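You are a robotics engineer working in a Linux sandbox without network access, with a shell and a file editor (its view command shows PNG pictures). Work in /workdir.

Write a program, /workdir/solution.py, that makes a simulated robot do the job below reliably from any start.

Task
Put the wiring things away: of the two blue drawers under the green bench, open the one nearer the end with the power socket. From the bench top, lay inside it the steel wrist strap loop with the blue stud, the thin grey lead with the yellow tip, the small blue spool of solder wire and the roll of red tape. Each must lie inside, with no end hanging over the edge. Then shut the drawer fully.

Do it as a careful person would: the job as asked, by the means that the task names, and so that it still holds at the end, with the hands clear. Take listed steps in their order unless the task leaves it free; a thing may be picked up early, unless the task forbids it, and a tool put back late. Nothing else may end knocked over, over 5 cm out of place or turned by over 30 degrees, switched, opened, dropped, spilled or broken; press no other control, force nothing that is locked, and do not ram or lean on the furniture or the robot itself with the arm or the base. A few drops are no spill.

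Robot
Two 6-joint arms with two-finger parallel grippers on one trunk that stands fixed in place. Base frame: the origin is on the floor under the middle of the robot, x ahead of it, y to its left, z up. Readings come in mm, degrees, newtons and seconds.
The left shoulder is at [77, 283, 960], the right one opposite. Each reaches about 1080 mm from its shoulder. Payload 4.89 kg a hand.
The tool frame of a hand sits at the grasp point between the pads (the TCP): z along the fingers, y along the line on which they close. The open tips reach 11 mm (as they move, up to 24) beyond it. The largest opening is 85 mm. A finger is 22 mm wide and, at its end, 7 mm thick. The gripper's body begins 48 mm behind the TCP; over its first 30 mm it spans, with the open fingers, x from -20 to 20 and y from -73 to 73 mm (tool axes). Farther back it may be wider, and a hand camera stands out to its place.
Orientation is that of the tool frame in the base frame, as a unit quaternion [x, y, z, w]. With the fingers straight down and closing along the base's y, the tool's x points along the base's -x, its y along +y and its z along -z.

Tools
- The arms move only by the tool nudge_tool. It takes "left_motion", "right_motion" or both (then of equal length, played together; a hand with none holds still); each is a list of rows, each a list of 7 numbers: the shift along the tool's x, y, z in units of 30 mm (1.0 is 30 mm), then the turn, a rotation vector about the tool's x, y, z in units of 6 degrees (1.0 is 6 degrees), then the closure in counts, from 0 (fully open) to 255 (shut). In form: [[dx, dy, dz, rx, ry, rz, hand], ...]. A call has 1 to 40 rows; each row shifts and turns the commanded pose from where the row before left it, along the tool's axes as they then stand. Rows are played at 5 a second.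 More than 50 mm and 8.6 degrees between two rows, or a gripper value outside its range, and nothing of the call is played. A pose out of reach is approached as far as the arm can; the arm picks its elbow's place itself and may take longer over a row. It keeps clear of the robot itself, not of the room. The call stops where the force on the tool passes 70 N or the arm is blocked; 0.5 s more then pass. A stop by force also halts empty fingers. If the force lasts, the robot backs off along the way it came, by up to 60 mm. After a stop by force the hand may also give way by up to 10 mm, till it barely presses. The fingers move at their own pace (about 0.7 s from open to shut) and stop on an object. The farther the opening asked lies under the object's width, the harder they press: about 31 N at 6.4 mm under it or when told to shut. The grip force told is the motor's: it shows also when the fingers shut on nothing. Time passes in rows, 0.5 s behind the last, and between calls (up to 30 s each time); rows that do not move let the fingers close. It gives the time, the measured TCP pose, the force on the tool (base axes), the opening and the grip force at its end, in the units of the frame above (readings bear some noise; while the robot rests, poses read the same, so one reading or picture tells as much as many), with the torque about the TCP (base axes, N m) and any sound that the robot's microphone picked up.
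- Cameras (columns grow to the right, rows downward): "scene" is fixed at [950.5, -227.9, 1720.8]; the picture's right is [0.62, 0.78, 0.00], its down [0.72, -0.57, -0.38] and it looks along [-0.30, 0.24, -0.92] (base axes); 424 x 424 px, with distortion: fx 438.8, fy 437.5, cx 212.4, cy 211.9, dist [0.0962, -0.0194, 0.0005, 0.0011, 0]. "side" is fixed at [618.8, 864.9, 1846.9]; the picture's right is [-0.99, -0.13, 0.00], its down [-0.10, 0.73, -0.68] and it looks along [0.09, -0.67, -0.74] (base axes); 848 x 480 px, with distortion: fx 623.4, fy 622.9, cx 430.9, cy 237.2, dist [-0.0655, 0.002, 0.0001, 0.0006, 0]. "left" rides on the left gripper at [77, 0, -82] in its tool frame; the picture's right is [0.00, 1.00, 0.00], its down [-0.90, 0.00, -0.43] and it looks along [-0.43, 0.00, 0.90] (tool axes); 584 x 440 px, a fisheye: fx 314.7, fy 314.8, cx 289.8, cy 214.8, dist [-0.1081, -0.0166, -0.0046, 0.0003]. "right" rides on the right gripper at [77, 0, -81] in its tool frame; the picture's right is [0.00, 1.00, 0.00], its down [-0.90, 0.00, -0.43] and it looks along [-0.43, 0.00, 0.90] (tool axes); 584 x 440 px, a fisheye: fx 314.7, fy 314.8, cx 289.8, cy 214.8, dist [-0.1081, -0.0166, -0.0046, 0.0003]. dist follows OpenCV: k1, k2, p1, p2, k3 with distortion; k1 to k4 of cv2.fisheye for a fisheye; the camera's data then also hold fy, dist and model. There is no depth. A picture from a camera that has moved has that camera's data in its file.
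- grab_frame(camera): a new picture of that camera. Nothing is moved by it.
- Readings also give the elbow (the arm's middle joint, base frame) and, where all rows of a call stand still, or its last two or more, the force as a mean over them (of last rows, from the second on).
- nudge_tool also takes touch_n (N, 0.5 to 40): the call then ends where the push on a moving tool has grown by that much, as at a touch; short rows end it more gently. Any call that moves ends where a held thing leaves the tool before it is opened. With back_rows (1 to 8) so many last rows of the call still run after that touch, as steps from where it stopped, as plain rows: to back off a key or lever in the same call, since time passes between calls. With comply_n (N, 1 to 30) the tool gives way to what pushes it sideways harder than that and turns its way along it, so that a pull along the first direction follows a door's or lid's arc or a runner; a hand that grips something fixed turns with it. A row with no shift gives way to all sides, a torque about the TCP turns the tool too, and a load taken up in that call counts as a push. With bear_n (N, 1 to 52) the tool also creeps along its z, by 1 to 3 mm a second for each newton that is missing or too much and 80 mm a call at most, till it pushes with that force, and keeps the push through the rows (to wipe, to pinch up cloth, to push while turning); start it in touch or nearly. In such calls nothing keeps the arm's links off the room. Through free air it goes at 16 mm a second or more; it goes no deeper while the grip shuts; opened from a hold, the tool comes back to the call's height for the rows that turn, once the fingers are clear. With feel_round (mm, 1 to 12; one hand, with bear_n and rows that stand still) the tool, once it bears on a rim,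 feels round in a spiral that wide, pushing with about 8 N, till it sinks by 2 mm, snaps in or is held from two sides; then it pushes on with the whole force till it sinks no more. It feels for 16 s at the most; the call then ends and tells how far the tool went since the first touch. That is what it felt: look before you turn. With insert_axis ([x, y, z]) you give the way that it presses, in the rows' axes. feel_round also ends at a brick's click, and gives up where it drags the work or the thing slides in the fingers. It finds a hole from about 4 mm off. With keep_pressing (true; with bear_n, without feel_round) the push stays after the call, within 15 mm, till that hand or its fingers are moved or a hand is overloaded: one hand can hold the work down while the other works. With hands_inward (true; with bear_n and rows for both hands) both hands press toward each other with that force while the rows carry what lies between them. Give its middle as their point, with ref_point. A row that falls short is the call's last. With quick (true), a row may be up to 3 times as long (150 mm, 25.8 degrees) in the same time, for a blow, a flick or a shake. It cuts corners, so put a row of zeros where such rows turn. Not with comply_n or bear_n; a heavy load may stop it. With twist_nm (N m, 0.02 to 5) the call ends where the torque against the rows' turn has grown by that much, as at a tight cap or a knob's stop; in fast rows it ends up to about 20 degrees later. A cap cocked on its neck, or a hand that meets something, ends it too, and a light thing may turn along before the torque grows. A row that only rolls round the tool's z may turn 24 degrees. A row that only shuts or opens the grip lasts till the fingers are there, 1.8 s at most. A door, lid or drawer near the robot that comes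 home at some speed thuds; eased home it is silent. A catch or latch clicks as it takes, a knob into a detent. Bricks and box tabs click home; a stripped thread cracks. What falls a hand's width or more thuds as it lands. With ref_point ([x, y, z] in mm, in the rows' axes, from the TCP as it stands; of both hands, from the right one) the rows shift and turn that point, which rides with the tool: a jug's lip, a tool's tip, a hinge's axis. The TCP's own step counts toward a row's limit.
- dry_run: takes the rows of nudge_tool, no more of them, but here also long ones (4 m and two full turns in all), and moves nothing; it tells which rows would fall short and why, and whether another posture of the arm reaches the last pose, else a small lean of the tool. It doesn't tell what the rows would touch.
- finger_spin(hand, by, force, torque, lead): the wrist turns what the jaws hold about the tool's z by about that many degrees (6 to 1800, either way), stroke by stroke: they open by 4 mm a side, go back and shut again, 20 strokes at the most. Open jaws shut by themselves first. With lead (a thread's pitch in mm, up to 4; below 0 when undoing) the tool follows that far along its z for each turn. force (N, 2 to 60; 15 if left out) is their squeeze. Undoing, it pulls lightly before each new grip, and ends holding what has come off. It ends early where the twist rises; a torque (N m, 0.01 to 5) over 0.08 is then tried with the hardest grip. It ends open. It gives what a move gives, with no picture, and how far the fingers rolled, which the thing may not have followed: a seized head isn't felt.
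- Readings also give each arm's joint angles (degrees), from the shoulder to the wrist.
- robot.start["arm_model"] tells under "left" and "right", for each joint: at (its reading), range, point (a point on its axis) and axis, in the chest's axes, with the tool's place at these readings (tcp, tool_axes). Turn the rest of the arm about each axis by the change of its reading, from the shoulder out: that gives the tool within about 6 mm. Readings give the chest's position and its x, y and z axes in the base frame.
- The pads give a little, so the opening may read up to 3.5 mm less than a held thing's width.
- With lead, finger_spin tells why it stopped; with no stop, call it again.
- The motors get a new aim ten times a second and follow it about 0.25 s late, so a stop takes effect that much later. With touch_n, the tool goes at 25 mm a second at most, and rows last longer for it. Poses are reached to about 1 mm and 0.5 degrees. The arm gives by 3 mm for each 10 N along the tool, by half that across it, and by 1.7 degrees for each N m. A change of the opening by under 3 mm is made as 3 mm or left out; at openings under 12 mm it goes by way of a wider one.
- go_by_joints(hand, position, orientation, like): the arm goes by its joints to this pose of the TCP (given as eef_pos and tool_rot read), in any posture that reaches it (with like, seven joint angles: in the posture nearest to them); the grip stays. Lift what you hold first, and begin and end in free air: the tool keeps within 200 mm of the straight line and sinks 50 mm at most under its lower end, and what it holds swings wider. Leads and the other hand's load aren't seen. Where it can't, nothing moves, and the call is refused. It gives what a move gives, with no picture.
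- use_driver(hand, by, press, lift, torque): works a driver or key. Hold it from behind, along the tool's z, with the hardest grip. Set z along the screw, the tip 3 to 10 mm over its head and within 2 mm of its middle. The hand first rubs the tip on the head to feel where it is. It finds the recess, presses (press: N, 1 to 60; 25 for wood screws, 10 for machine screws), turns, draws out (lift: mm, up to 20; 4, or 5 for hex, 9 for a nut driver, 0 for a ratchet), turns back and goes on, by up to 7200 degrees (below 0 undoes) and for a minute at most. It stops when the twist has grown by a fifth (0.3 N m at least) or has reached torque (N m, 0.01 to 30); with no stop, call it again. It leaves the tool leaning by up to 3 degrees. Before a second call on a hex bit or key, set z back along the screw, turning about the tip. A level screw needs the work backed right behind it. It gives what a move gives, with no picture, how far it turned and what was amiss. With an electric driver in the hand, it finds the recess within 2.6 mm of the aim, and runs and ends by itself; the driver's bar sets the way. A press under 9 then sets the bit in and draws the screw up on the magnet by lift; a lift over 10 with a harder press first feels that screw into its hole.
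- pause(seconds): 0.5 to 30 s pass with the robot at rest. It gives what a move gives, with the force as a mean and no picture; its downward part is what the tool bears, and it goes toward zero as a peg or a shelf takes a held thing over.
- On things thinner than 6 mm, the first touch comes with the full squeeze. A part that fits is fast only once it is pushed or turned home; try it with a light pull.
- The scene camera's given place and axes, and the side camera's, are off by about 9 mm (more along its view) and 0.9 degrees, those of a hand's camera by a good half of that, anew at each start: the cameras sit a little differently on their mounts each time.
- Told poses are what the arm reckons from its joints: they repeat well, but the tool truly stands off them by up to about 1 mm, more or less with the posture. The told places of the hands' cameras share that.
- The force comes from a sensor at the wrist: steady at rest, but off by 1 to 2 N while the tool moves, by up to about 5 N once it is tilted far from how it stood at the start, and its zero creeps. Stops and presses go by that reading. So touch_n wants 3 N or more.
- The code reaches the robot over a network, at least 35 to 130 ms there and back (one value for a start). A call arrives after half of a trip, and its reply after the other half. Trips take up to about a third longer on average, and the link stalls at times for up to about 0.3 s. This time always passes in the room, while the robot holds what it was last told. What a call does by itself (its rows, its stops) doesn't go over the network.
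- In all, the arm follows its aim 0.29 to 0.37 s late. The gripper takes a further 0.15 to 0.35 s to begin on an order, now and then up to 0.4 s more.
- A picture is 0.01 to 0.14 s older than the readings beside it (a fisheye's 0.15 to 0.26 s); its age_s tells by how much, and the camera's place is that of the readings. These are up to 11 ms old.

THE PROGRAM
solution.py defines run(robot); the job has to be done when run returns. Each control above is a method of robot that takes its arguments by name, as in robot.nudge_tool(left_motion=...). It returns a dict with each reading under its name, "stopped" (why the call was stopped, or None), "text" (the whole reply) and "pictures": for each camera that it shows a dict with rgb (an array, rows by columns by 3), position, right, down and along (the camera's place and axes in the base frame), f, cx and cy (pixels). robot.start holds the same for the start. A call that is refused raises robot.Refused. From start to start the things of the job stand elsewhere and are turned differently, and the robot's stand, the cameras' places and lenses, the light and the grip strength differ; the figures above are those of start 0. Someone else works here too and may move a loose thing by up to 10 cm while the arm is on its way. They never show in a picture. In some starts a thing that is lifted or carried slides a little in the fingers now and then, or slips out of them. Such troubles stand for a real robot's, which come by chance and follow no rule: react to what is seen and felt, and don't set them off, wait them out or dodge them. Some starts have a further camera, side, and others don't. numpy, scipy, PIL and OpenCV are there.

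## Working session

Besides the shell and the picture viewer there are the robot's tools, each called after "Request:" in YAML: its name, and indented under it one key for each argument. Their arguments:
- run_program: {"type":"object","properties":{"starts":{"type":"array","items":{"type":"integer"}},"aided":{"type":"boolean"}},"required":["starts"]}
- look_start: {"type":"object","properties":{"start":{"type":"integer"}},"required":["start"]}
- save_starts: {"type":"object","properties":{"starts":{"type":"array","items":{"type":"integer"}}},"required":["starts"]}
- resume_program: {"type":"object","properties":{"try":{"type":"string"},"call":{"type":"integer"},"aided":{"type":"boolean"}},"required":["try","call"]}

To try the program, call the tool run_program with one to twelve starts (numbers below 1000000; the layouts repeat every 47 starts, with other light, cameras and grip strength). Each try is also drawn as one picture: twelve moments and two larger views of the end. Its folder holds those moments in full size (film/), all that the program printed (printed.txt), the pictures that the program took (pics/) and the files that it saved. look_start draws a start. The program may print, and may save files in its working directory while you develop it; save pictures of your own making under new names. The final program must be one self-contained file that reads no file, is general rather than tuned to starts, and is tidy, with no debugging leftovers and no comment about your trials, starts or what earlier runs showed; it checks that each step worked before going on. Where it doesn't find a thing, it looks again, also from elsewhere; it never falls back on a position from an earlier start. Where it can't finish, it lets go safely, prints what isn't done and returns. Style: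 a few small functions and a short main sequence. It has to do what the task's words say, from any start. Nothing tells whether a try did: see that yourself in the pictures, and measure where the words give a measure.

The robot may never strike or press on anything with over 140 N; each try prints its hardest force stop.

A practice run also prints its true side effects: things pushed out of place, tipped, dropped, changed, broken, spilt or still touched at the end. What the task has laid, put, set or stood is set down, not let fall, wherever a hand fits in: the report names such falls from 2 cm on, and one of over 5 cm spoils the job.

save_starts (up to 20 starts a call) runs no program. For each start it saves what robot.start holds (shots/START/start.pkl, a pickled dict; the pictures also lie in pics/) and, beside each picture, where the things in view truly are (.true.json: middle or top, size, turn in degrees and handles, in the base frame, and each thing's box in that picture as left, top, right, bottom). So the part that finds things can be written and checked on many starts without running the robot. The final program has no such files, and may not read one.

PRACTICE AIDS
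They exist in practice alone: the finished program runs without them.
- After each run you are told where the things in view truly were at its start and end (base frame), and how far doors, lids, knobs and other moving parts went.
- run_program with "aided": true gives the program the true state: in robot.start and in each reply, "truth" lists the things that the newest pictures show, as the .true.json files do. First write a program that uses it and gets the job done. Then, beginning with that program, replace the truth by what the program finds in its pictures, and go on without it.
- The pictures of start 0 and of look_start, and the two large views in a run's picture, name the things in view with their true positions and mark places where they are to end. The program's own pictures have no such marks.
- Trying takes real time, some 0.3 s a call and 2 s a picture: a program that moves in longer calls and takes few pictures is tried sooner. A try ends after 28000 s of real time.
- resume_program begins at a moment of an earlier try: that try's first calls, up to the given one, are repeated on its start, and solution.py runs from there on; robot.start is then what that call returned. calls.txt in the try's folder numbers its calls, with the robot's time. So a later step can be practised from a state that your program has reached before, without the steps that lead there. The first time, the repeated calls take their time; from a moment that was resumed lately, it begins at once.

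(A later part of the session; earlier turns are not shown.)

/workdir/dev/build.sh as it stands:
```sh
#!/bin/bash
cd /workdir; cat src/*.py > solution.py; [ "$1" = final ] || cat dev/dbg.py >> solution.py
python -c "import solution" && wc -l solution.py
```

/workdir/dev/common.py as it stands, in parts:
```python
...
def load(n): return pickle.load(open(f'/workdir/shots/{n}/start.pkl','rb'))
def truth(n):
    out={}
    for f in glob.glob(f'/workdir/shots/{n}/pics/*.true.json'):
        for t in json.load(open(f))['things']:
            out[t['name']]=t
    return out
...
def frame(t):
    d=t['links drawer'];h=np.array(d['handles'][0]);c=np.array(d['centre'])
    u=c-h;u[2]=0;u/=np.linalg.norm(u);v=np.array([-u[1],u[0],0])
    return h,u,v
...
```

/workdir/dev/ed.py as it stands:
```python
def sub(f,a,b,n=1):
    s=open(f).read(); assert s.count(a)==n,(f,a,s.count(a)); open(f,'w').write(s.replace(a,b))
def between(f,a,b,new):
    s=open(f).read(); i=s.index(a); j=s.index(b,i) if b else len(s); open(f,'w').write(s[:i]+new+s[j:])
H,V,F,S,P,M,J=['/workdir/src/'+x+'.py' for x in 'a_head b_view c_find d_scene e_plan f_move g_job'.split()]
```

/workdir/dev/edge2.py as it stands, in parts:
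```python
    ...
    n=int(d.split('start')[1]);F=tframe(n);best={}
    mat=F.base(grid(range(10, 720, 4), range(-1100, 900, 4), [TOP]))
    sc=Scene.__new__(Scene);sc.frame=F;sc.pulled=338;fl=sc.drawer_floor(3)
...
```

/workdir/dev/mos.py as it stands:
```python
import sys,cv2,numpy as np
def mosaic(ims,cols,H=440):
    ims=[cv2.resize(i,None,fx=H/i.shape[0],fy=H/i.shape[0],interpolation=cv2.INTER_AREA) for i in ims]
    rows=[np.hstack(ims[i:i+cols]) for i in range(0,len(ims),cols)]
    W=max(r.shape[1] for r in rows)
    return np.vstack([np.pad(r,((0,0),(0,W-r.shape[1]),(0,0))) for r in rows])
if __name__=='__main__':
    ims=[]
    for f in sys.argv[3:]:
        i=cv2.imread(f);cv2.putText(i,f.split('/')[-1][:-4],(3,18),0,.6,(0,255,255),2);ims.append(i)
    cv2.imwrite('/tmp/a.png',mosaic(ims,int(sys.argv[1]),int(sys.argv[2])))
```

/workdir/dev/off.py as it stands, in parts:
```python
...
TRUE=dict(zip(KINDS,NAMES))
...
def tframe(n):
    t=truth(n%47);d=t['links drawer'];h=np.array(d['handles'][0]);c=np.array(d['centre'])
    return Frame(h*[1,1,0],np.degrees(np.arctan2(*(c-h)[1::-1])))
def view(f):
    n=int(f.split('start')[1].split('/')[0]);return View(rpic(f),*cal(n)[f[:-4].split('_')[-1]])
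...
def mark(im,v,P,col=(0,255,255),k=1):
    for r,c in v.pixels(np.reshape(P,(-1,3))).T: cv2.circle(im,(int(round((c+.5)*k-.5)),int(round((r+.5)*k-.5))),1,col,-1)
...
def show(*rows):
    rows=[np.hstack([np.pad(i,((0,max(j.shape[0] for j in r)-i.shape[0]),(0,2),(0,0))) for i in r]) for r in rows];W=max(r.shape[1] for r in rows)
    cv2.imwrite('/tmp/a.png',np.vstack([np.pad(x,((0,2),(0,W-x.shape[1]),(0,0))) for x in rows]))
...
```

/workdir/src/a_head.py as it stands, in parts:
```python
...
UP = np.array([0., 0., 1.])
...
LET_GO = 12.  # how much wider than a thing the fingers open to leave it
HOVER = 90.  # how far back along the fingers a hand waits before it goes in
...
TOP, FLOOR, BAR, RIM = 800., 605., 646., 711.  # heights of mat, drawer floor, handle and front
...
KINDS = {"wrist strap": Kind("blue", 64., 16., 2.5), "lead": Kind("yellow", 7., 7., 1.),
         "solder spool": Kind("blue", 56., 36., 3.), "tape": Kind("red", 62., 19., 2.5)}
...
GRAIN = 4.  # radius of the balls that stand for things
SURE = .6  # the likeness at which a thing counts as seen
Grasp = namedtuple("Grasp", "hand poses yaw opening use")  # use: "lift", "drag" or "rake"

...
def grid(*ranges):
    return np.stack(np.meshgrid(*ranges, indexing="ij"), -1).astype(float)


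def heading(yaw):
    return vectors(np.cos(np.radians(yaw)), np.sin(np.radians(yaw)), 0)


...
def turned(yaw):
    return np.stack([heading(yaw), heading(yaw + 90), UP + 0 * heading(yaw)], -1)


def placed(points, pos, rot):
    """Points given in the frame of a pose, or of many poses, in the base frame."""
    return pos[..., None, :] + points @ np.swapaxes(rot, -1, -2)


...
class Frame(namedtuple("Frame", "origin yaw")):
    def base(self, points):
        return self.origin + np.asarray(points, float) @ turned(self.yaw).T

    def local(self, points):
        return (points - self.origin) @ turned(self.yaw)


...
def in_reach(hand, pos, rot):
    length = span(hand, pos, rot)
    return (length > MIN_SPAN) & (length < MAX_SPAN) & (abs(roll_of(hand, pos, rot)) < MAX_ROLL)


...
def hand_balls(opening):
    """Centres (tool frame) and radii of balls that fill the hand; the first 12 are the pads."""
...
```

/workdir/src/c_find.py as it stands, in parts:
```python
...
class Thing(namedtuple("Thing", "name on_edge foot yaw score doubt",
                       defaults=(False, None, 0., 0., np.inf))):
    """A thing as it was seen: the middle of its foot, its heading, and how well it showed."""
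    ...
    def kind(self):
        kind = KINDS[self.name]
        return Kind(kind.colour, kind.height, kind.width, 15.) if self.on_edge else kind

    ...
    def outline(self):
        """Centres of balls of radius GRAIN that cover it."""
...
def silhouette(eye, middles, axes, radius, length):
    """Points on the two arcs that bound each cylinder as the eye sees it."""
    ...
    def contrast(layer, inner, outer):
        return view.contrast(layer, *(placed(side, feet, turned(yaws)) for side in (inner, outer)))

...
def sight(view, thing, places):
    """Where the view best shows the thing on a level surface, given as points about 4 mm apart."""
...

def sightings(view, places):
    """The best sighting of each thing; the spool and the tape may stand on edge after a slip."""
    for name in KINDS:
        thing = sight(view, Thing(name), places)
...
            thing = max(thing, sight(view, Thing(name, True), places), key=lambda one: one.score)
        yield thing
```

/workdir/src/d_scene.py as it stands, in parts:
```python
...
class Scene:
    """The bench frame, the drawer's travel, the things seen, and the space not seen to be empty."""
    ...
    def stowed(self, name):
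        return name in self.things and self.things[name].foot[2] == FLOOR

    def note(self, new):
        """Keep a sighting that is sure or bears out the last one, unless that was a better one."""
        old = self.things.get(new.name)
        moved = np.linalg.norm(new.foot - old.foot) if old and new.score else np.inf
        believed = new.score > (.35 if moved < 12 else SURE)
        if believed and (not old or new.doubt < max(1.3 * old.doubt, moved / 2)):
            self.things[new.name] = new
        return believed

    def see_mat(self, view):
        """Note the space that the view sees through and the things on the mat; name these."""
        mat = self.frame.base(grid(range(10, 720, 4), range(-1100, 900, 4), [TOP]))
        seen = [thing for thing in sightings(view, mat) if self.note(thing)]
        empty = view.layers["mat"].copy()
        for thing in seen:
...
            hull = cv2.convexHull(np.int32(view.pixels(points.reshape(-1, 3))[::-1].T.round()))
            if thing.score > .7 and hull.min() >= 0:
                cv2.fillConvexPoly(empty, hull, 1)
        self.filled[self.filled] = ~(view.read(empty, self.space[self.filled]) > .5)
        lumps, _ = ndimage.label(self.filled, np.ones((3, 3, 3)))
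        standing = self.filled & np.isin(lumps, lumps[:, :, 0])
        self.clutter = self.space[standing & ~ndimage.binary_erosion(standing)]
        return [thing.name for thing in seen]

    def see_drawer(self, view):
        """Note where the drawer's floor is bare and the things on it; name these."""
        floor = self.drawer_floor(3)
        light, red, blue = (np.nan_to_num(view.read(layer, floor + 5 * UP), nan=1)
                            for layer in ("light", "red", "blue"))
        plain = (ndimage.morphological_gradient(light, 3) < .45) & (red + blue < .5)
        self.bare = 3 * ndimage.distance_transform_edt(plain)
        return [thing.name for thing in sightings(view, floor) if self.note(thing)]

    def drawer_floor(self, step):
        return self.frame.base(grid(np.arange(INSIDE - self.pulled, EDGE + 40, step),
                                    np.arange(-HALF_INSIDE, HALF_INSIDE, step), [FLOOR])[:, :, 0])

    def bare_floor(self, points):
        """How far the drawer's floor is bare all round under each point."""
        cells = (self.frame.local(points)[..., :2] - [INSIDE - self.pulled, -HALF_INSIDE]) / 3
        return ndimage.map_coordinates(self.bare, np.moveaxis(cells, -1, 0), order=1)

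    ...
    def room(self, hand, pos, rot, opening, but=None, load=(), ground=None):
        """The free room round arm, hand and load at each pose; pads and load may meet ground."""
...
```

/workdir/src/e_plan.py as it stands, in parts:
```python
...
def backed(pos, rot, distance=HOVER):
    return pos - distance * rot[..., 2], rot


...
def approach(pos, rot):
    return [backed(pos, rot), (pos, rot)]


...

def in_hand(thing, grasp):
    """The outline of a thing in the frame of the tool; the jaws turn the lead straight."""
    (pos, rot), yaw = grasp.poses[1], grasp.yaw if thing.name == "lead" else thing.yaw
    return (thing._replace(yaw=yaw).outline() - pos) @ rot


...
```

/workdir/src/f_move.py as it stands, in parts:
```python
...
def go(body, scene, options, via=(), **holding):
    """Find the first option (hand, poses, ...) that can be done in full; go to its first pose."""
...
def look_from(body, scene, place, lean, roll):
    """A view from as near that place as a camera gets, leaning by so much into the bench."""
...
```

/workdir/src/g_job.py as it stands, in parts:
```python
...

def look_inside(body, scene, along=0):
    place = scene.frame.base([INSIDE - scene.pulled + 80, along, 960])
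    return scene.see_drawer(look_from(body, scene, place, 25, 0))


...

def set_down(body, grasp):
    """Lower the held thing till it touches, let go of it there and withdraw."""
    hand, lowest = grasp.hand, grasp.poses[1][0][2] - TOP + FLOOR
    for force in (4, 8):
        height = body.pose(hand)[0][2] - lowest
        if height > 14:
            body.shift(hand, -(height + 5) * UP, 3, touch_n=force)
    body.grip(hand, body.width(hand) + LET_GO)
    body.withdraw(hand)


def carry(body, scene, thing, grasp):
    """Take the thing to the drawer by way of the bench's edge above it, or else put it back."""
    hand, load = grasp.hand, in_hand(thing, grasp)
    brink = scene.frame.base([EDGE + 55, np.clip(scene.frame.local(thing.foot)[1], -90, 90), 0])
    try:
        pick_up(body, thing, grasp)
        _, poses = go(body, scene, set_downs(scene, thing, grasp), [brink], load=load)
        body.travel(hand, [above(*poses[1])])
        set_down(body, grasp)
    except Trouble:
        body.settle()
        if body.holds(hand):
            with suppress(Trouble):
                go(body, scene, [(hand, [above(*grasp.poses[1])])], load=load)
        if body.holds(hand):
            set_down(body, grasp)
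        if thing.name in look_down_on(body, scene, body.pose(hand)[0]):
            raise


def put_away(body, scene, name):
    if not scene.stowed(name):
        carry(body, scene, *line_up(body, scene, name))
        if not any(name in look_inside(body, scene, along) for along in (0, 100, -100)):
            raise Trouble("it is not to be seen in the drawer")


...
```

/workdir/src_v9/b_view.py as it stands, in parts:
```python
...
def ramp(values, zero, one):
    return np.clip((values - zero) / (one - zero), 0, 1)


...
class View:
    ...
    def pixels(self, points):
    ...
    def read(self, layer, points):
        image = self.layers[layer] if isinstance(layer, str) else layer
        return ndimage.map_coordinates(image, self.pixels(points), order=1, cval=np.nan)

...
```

View /tmp/a.png

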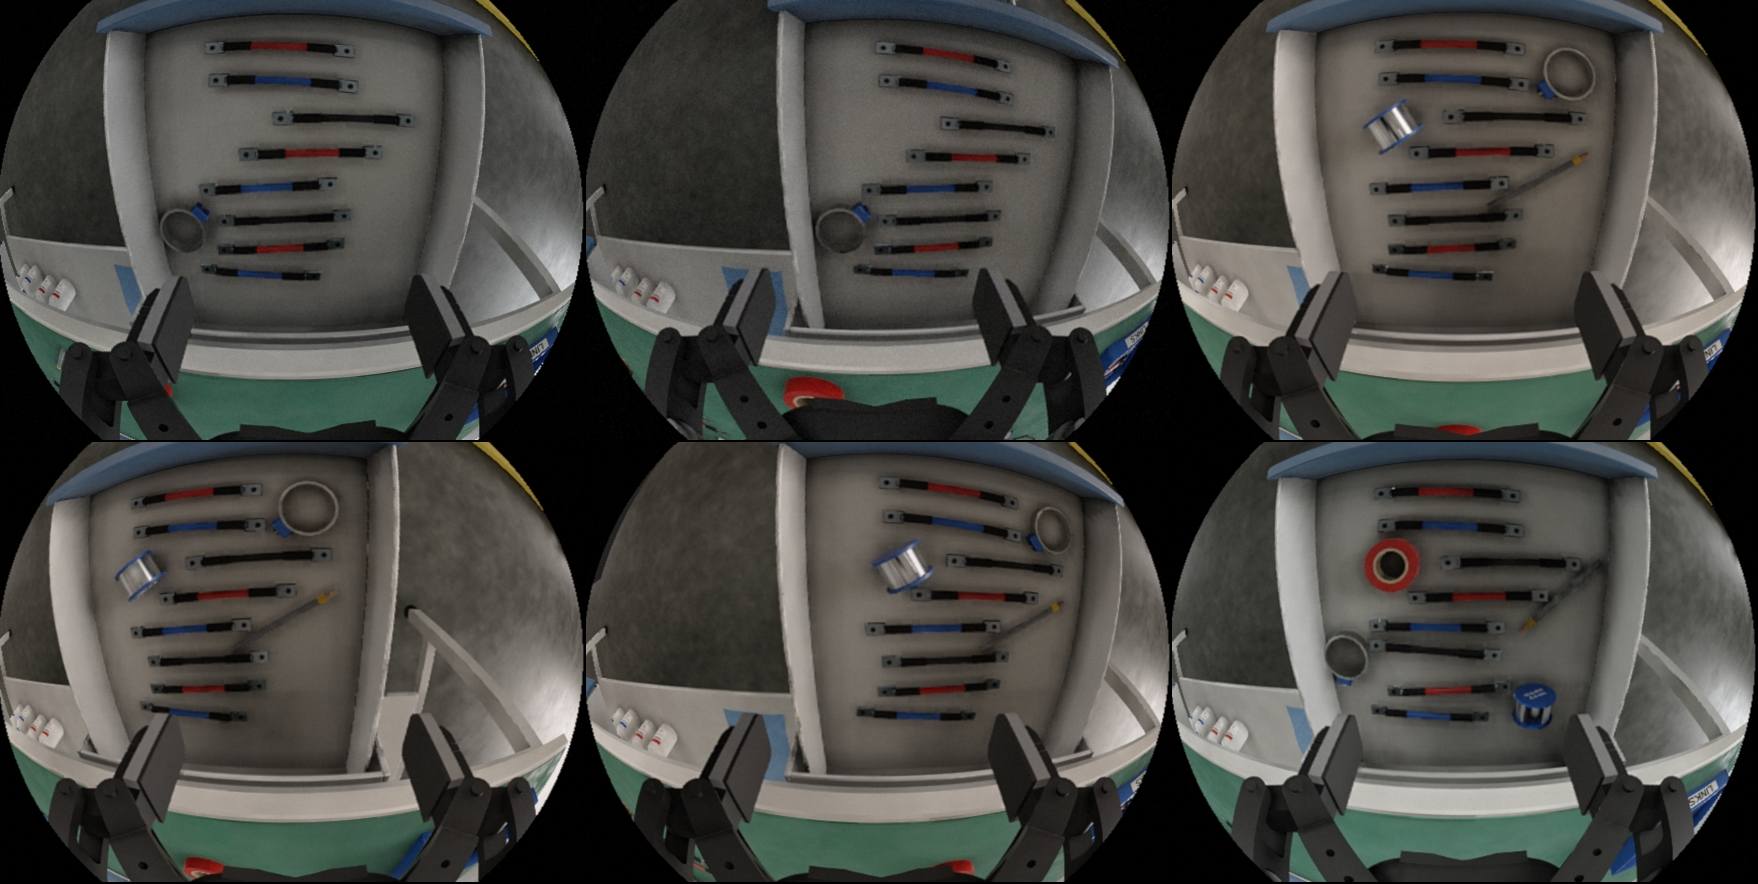

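```bash
cd /workdir/dev && python - <<'E'
from ed import *
between(F,"def sightings(",None,'''def find(view, name, places):
    """The best sighting of a thing; the spool and the tape may stand on edge after a slip."""
    thing = sight(view, Thing(name), places)
    if name in ("solder spool", "tape") and thing.score < .8:
        return max(thing, sight(view, Thing(name, on_edge=True), places), key=lambda one: one.score)
    return thing
''')
between(S,"    def note(","    def see_mat",'''    def note(self, new):
        """Believe a sighting that is sure or bears out the last one; keep the better of the two."""
        old, inside = self.things.get(new.name), new.score and new.foot[2] == FLOOR
        moved = np.linalg.norm(new.foot - old.foot) if old and new.score else np.inf
        believed = new.score > (.3 if moved < 12 else .45 if inside else .6)
        better = not old or new.doubt < max(1.3 * old.doubt, moved / 2)
        if believed and better and not (inside and self.stowed(new.name)):
            self.things[new.name] = new
        return believed

''')
sub(H,"SURE = .6  # the likeness at which a thing counts as seen\n","")
sub(S,"range(10, 720, 4)","range(-38, 720, 4)")
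sub(S,"[thing for thing in sightings(view, mat) if self.note(thing)]","[thing for thing in (find(view, name, mat) for name in KINDS) if self.note(thing)]")
sub(S,'''    def see_drawer(self, view):
        """Note where the drawer's floor is bare and the things on it; name these."""''','''    def see_drawer(self, view, name):
        """Note where the drawer's floor is bare; tell whether the named thing lies on it."""''')
sub(S,"[thing.name for thing in sightings(view, floor) if self.note(thing)]","name and self.note(find(view, name, floor))")
between(P,"def in_hand(",None,'''def gripped(thing, grasp):
    """The thing as it lies once the jaws have shut: they turn the lead straight."""
    return thing._replace(yaw=grasp.yaw) if thing.name == "lead" or thing.on_edge else thing


def in_hand(thing, grasp):
    pos, rot = grasp.poses[1]
    return (gripped(thing, grasp).outline() - pos) @ rot


def set_downs(scene, thing, grasp):
    """Poses that lay the held thing level in the drawer, those on bare floor first."""
    hand, (pos, rot), load = grasp.hand, grasp.poses[1], in_hand(thing, grasp)
    thing, width = gripped(thing, grasp), thing.kind.width
    feet = np.repeat(scene.drawer_floor(7).reshape(-1, 3), 24, 0)
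    spins = scene.frame.yaw - grasp.yaw + 15 * (np.arange(len(feet)) % 24)
    pos, rot = feet + turned(spins) @ (pos - thing.foot), turned(spins) @ rot
    able = np.flatnonzero(in_reach(hand, pos, rot) & in_reach(hand, *backed(pos, rot)))
    underside = np.vstack([load[::2], hand_balls(width)[0][:12]])
    bare = scene.bare_floor(placed(underside, pos[able], rot[able]))
    cost = ramp(bare, 7, 0).max(-1) + ramp(bare, 7, 0).mean(-1) + bare.mean(-1) / 50
    for part in np.array_split(able[np.argsort(cost)], len(cost) // 2000 + 1):
        for back in np.linspace(0, HOVER, 3):
            part = part[scene.room(hand, *backed(pos[part], rot[part], back), width + LET_GO,
                                   but=thing.name, load=load, ground=FLOOR) > 10]
        for i in part[:1]:
            laid = thing._replace(foot=feet[i], yaw=thing.yaw + spins[i])
            yield hand, approach(pos[i], rot[i]), laid
''')
sub(J,"def look_inside(body, scene, along=0):","def look_inside(body, scene, name=None, along=0):")
sub(J,"look_from(body, scene, place, 25, 0))","look_from(body, scene, place, 25, 0), name)")
sub(J,"_, poses = go(body, scene, set_downs","_, poses, laid = go(body, scene, set_downs")
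sub(J,"        set_down(body, grasp)\n    except","        set_down(body, grasp)\n        scene.things[thing.name] = laid\n    except")
sub(J,"""if not any(name in look_inside(body, scene, along) for along in (0, 100, -100)):
""","""if not any(look_inside(body, scene, name, along) for along in (0, 100, -100)):
            scene.things.pop(name, None)
""")
E
./build.sh
python - <<'E'
from off import *
F=tframe(41);d='../data/011_start41'
sc=Scene.__new__(Scene);sc.frame=F;sc.pulled=340;fl=sc.drawer_floor(3);mat=F.base(grid(range(10, 720, 4), range(-1100, 900, 4), [TOP]))
np.set_printoptions(precision=1)
for f in sorted(glob.glob(d+'/pics/*t.png'))[18:30]:
    v=view(f);inside=abs(v.origin[2]-960)<15 and F.local(v.origin)[0]<-150
    t=sight(v,Thing('solder spool',True),fl if inside else mat)
    if t.score>.1:
        a=(v.origin,t.foot[None]+28*UP,heading(t.yaw+90))
        print(f[-14:],inside,t.foot,round(t.score,2));print(v.read('blue',silhouette(*a,25.5,34))[0]);print(v.read('blue',silhouette(*a,30.5,42))[0])
        print([ (L,round(float(v.read('blue',silhouette(*a,25.5,L)).mean()),2)) for L in range(28,42,2)])
E
```

```text
1000 solution.py
/161_right.png False [ 738.8 -805.9  800. ] 0.18
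[1.  1.  1.  1.  1.  1.  1.  1.  0.3 1.  1.  1.  1.  1.  1.  0.4 0.9 1.  0.  0.  0.  1.  1.  1.  1.  1.  1.  0.  0.6 1.  1.  1.  1.  0.5 0.  0. ]
[0.  0.  0.  0.  0.  0.  0.  0.  0.  0.5 1.  1.  0.  0.  0.  0.  0.  0.  0.  0.  0.  0.  0.  0.  0.1 0.  0.  0.  0.  0.  0.  0.  0.  0.  0.9 0.8]
[(28, 0.79), (30, 0.81), (32, 0.82), (34, 0.77), (36, 0.62), (38, 0.49), (40, 0.29)]
/174_right.png False [ 684.4 -673.2  800. ] 1.0
[1. 1. 1. 1. 1. 1. 1. 1. 1. 1. 1. 1. 1. 1. 1. 1. 1. 1. 1. 1. 1. 1. 1. 1. 1. 1. 1. 1. 1. 1. 1. 1. 1. 1. 1. 1.]
[0. 0. 0. 0. 0. 0. 0. 0. 0. 0. 0. 0. 0. 0. 0. 0. 0. 0. 0. 0. 0. 0. 0. 0. 0. 0. 0. 0. 0. 0. 0. 0. 0. 0. 0. 0.]
[(28, 0.87), (30, 0.98), (32, 1.0), (34, 1.0), (36, 0.99), (38, 0.77), (40, 0.31)]
/179_right.png False [ 686.4 -671.8  800. ] 0.79
[1.  1.  1.  1.  1.  1.  0.3 1.  1.  1.  1.  1.  1.  1.  1.  1.  1.  1.  1.  1.  1.  1.  1.  0.7 0.1 0.9 1.  1.  1.  1.  1.  1.  1.  1.  1.  1. ]
[0. 0. 0. 0. 0. 0. 0. 0. 0. 0. 0. 0. 0. 0. 0. 0. 0. 0. 0. 0. 0. 0. 0. 0. 0. 0. 0. 0. 0. 0. 0. 0. 0. 0. 0. 0.]
[(28, 0.17), (30, 0.77), (32, 0.92), (34, 0.94), (36, 0.91), (38, 0.31), (40, 0.02)]
/195_right.png True [ 456.4 -305.8  605. ] 0.31
[0.5 0.6 0.7 0.7 0.7 0.9 0.9 1.  1.  1.  0.8 0.2 0.5 0.9 1.  1.  0.8 0.6 0.3 0.4 0.6 0.5 0.5 0.6 0.9 1.  1.  1.  0.8 0.1 0.3 1.  1.  1.  1.  0.9]
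[0. 0. 0. 0. 0. 0. 0. 0. 0. 0. 0. 0. 0. 0. 0. 0. 0. 0. 0. 0. 0. 0. 0. 0. 0. 0. 0. 0. 0. 0. 0. 0. 0. 0. 0. 0.]
[(28, 0.08), (30, 0.37), (32, 0.71), (34, 0.75), (36, 0.4), (38, 0.06), (40, 0.0)]
/200_right.png True [ 455.6 -306.6  605. ] 0.12
[0.  0.  0.  0.  0.1 0.1 0.3 0.6 0.8 0.8 0.8 0.9 1.  1.  1.  0.9 0.7 0.6 0.  0.1 0.5 1.  1.  1.  0.9 0.7 0.6 0.7 0.3 0.2 0.2 0.6 0.8 0.9 0.9 0.9]
[0. 0. 0. 0. 0. 0. 0. 0. 0. 0. 0. 0. 0. 0. 0. 0. 0. 0. 0. 0. 0. 0. 0. 0. 0. 0. 0. 0. 0. 0. 0. 0. 0. 0. 0. 0.]
[(28, 0.59), (30, 0.73), (32, 0.71), (34, 0.59), (36, 0.33), (38, 0.1), (40, 0.01)]
/208_right.png False [ 875.8 -222.6  800. ] 0.2
[1. 1. 1. 1. 1. 1. 1. 1. 1. 1. 1. 1. 1. 1. 1. 1. 1. 1. 1. 1. 1. 1. 1. 1. 1. 1. 1. 1. 1. 1. 1. 1. 1. 1. 1. 1.]
[0.  0.  0.  0.  0.  0.  0.  0.  0.  0.  0.  0.1 0.5 1.  0.8 0.  0.  0.  0.  0.  0.  0.4 1.  1.  1.  1.  0.  0.  0.  0.  0.4 1.  1.  1.  1.  1. ]
[(28, 1.0), (30, 1.0), (32, 1.0), (34, 1.0), (36, 0.99), (38, 0.85), (40, 0.72)]
/213_right.png False [ 991.  -280.3  800. ] 0.17
[1. 1. 1. 1. 1. 1. 1. 1. 1. 1. 1. 1. 1. 1. 1. 1. 1. 1. 1. 1. 1. 1. 1. 1. 1. 1. 1. 1. 1. 1. 1. 1. 1. 1. 1. 1.]
[0.3 0.  0.  0.  0.  0.  0.  0.  0.  0.  0.1 0.7 1.  1.  1.  1.  1.  1.  1.  1.  1.  1.  1.  0.6 0.  0.  0.  0.  0.  0.  0.  0.  0.  0.  0.  0.2]
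[(28, 1.0), (30, 1.0), (32, 1.0), (34, 1.0), (36, 0.97), (38, 0.87), (40, 0.67)]
/217_right.png False [ 938.5 -299.3  800. ] 0.15
[0.9 0.8 0.7 0.6 0.5 0.1 0.  0.  0.  1.  1.  1.  1.  1.  1.  1.  1.  1.  1.  1.  1.  1.  1.  1.  0.8 0.1 0.8 1.  1.  1.  1.  1.  1.  1.  1.  0.9]
[0.7 0.6 0.5 0.3 0.  0.  0.  0.  0.  1.  1.  1.  0.6 0.  0.  0.  0.  0.  0.9 0.3 0.  0.  0.  0.  0.  0.  0.1 0.1 0.  0.  0.  0.  0.  0.  0.  0. ]
[(28, 0.89), (30, 0.87), (32, 0.84), (34, 0.81), (36, 0.77), (38, 0.71), (40, 0.58)]
```

```bash
cd /workdir/dev && python - <<'E'
from ed import *
between(F,"    axes, margin, strictness","def sight(",'''    axes, margin = (heading(yaws + 90), 6) if thing.on_edge else (UP, 0)
    inner = silhouette(view.origin, middles, axes, radius - 2.5, height - margin / 2)
    outer = silhouette(view.origin, middles, axes, radius + 2.5, height + margin)
    score = view.contrast(colour, inner, outer)
    if thing.on_edge:
        return (score * (1 - np.nan_to_num(view.read(colour, outer)).mean(-1))) ** 2
    return score


''')
E
./build.sh
cat > false.py <<'E'
from off import *
import re
# best scores for things that are not there, on the drawer's floor (first inside look) and on the mat (survey; far from the truth)
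for d in sys.argv[1:]:
    n=int(d.split('start')[1]);F=tframe(n);T=truth(n%47);best={}
    mat=F.base(grid(range(-38, 720, 4), range(-1100, 900, 4), [TOP]))
    sc=Scene.__new__(Scene);sc.frame=F;sc.pulled=338;fl=sc.drawer_floor(3);seen=0
    for f in sorted(glob.glob(d+'/pics/*t.png'),key=lambda f:int(os.path.basename(f).split('_')[0]))[2:36]:
        v=view(f);inside=abs(v.origin[2]-960)<8 and F.local(v.origin)[0]<-150
        if inside and seen: continue
        seen+=inside
        for name in KINDS:
            if TRUE[name] not in T: continue
            P=fl if inside else mat[np.linalg.norm((mat-T[TRUE[name]]['centre'])[...,:2],axis=-1)>110]
            t=find(v,name,P);k=name[0]+'ID'[0 if inside else 1].replace('D','')
            best[k]=max(best.get(k,(0,)),(round(float(t.score),2),os.path.basename(f)[:4],'E'*t.on_edge))
    print(d[-11:],*[f'{k} {" ".join(map(str,v)) if v[0]>.45 else v[0]}' for k,v in best.items()],sep=' | ',flush=True)
E
(python false.py ../data/011_start{5,9,15,27} ../data/009_start{6,28} >/tmp/m1 & python false.py ../data/011_start{44,11} ../data/010_start{20,38,4,46} >/tmp/m2; wait); cat /tmp/m1 /tmp/m2
```

```text
1003 solution.py
/011_start5 | w 0.39 | l 0.33 | s 0.5 002_  | t 0.23 | wI 0.33 | lI 0.0 | sI 0.25 | tI 0.25
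/011_start9 | w 0.33 | l 0.53 141_  | s 0.39 | t 0.21 | wI 0.9 137_  | lI 0.9 137_  | sI 0.25 | tI 0.25
011_start15 | w 0.46 213_  | l 0.5 032_  | s 0.48 173_  | t 0.24 | wI 0.32 | lI 0.0 | sI 0.25 | tI 0.25
011_start27 | w 0.37 | l 0.36 | s 0.5 116_ E | t 0.22 | wI 0.33 | lI 0.0 | sI 0.25 | tI 0.25
/009_start6 | w 0.41 | l 0.46 142_  | s 0.45 | t 0.21 | wI 0.35 | lI 0.0 | sI 0.25 | tI 0.25
009_start28 | w 0.31 | l 0.32 | s 0.41 | t 0.18 | wI 0.33 | lI 0.0 | sI 0.25 | tI 0.25
011_start44 | w 0.4 | l 0.47 050_  | s 0.52 170_ E | t 0.25 | wI 0.32 | lI 0.0 | sI 0.25 | tI 0.25
011_start11 | w 0.36 | l 0.32 | s 0.38 | t 0.23 | wI 0.29 | lI 0.0 | sI 0.25 | tI 0.25
010_start20 | w 0.35 | l 0.37 | s 0.39 | t 0.21 | wI 0.31 | lI 0.0 | sI 0.25 | tI 0.25
010_start38 | w 0.41 | l 0.36 | s 0.39 | t 0.21 | wI 0.32 | lI 0.0 | sI 0.25 | tI 0.25
/010_start4 | w 0.39 | l 0.47 032_  | s 0.46 039_ E | t 0.2 | wI 0.32 | lI 0.0 | sI 0.25 | tI 0.25
010_start46 | w 0.42 | l 0.36 | s 0.52 056_ E | t 0.24 | wI 0.31 | lI 0.0 | sI 0.25 | tI 0.25
```

```bash
cd /workdir/dev && python - <<'E'
from off import *
ims=[]
for d,k,name in (('011_start9','141','lead'),('011_start15','032','lead'),('011_start44','050','lead'),('010_start4','032','lead'),('011_start44','170','solder spool'),('010_start46','056','solder spool'),('011_start5','002','solder spool'),('011_start15','173','solder spool'),('011_start15','213','wrist strap')):
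    f=glob.glob(f'../data/{d}/pics/{k}_*t.png')[0];n=int(d.split('start')[1]);F=tframe(n);T=truth(n);v=view(f)
    mat=F.base(grid(range(-38, 720, 4), range(-1100, 900, 4), [TOP]))
    t=find(v,name,mat[np.linalg.norm((mat-T[TRUE[name]]['centre'])[...,:2],axis=-1)>110]);print(t.name,F.local(t.foot),t.score,t.doubt)
    im=cv2.resize(cv2.imread(f),None,fx=3,fy=3);mark(im,v,t.outline()[::3],k=3);r,c=(v.pixels(t.foot)*3).astype(int)
    ims.append(np.pad(im,((150,150),(150,150),(0,0)))[r:r+300,c:c+300])
show(ims[:5],ims[5:])
E
```

```text
lead [ 246.2 -755.   800. ] 0.5292429065166817 22.940312305983127
lead [ 267.5 -756.7  800. ] 0.500255691020488 27.631800509671223
lead [ 279.7 -758.3  800. ] 0.47180232443568093 24.488214657425814
lead [ 272.4 -761.7  800. ] 0.47306982124915387 30.353178884853385
solder spool [212.  308.4 800. ] 0.5236844206378269 17.99469715282108
solder spool [196.9 255.8 800. ] 0.51681765366733 26.2421783424116
solder spool [110.4 263.3 800. ] 0.5022310071694505 24.95738900777282
solder spool [105.4 416.  800. ] 0.47672731244473304 19.938306197861344
wrist strap [206.4 454.9 800. ] 0.46067714371818286 21.71388160012995
```

View /tmp/a.png

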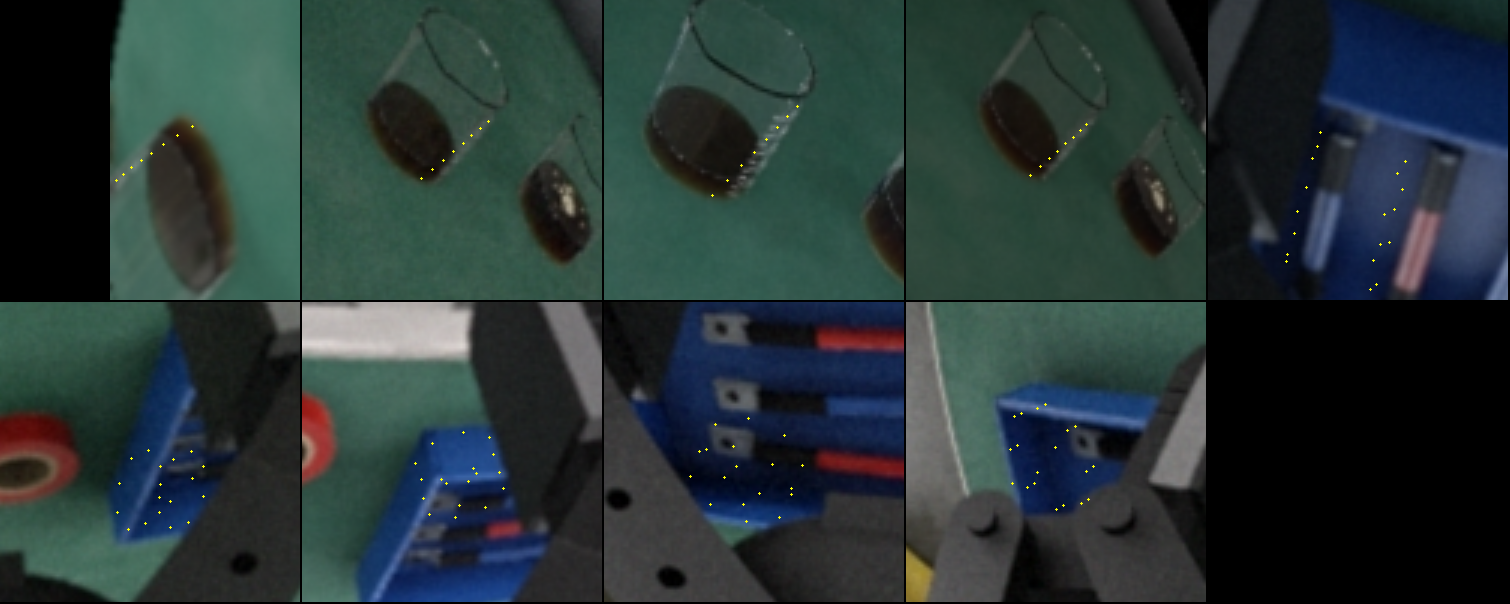

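```bash
cd /workdir/dev && python - <<'E'
from ed import *
sub(S,"believed = new.score > (.3 if moved < 12 else .45 if inside else .6)","believed = new.score > (.3 if moved < 12 and old.score > .7 else .45 if inside else .62)")
sub(P,"yaw=thing.yaw + spins[i])","yaw=thing.yaw + spins[i], score=1.)")
E
./build.sh; sed -n '/def note/,/def see_drawer/p' ../src/d_scene.py; timeout 300 python plan.py 0 25 41 24
```

```text
1003 solution.py
    def note(self, new):
        """Believe a sighting that is sure or bears out the last one; keep the better of the two."""
        old, inside = self.things.get(new.name), new.score and new.foot[2] == FLOOR
        moved = np.linalg.norm(new.foot - old.foot) if old and new.score else np.inf
        believed = new.score > (.3 if moved < 12 and old.score > .7 else .45 if inside else .62)
        better = not old or new.doubt < max(1.3 * old.doubt, moved / 2)
        if believed and better and not (inside and self.stowed(new.name)):
            self.things[new.name] = new
        return believed

    def see_mat(self, view):
        """Note the space that the view sees through and the things on the mat; name these."""
        mat = self.frame.base(grid(range(-38, 720, 4), range(-1100, 900, 4), [TOP]))
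        seen = [thing for thing in (find(view, name, mat) for name in KINDS) if self.note(thing)]
        empty = view.layers["mat"].copy()
        for thing in seen:
            points = thing.outline()[:, None] + circle(8, 0, 6)
            hull = cv2.convexHull(np.int32(view.pixels(points.reshape(-1, 3))[::-1].T.round()))
            if thing.score > .7 and hull.min() >= 0:
                cv2.fillConvexPoly(empty, hull, 1)
        self.filled[self.filled] = ~(view.read(empty, self.space[self.filled]) > .5)
        lumps, _ = ndimage.label(self.filled, np.ones((3, 3, 3)))
        standing = self.filled & np.isin(lumps, lumps[:, :, 0])
        self.clutter = self.space[standing & ~ndimage.binary_erosion(standing)]
        return [thing.name for thing in seen]

    def see_drawer(self, view, name):
 0 wr#0 l t30 sk 0 rm30  h 45(220, 131)b 5 | le#0 r t 0 sk60 rm12  h 95(234, -79)b 8 | so#0 r t 0 sk 0 rm30  h 45(262,  75)b 8 | ta#0 l t 0 sk 0 rm30  h 45(129, 103)b 9 2s
25 wr#0 r t 0 sk 0 rm30  h 45(129, 103)b 8 | le#0 r t 0 sk 0 rm30  h 45(255,  61)b 6 | so#0 r t 0 sk 0 rm30  h195(255, 145)b 4 | ta#0 r t 0 sk 0 rm30  h 45(178,  -2)b 0 3s
41 wr#0 r t 0 sk 0 rm26  h 45(178, -65)b 8 | le#0 r t 0 sk 0 rm30  h 45(255,  61)b 6 | so#0 r t20 sk 0 rm29  h 45(136, 138)b 9 | ta#0 r t 0 sk 0 rm30  h 45(143,-135)b12 2s
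24 wr#0 r t15 sk 0 rm30  h 45(178, -65)b 8 | le#0 r t45 sk70 rm26  h 45(150,  89)b 8 | so#0 l t 0 sk 0 rm30  h 45(262,  75)b 8 | ta#0 l t 0 sk 0 rm30  h 45(227, 138)b 8 2s
```

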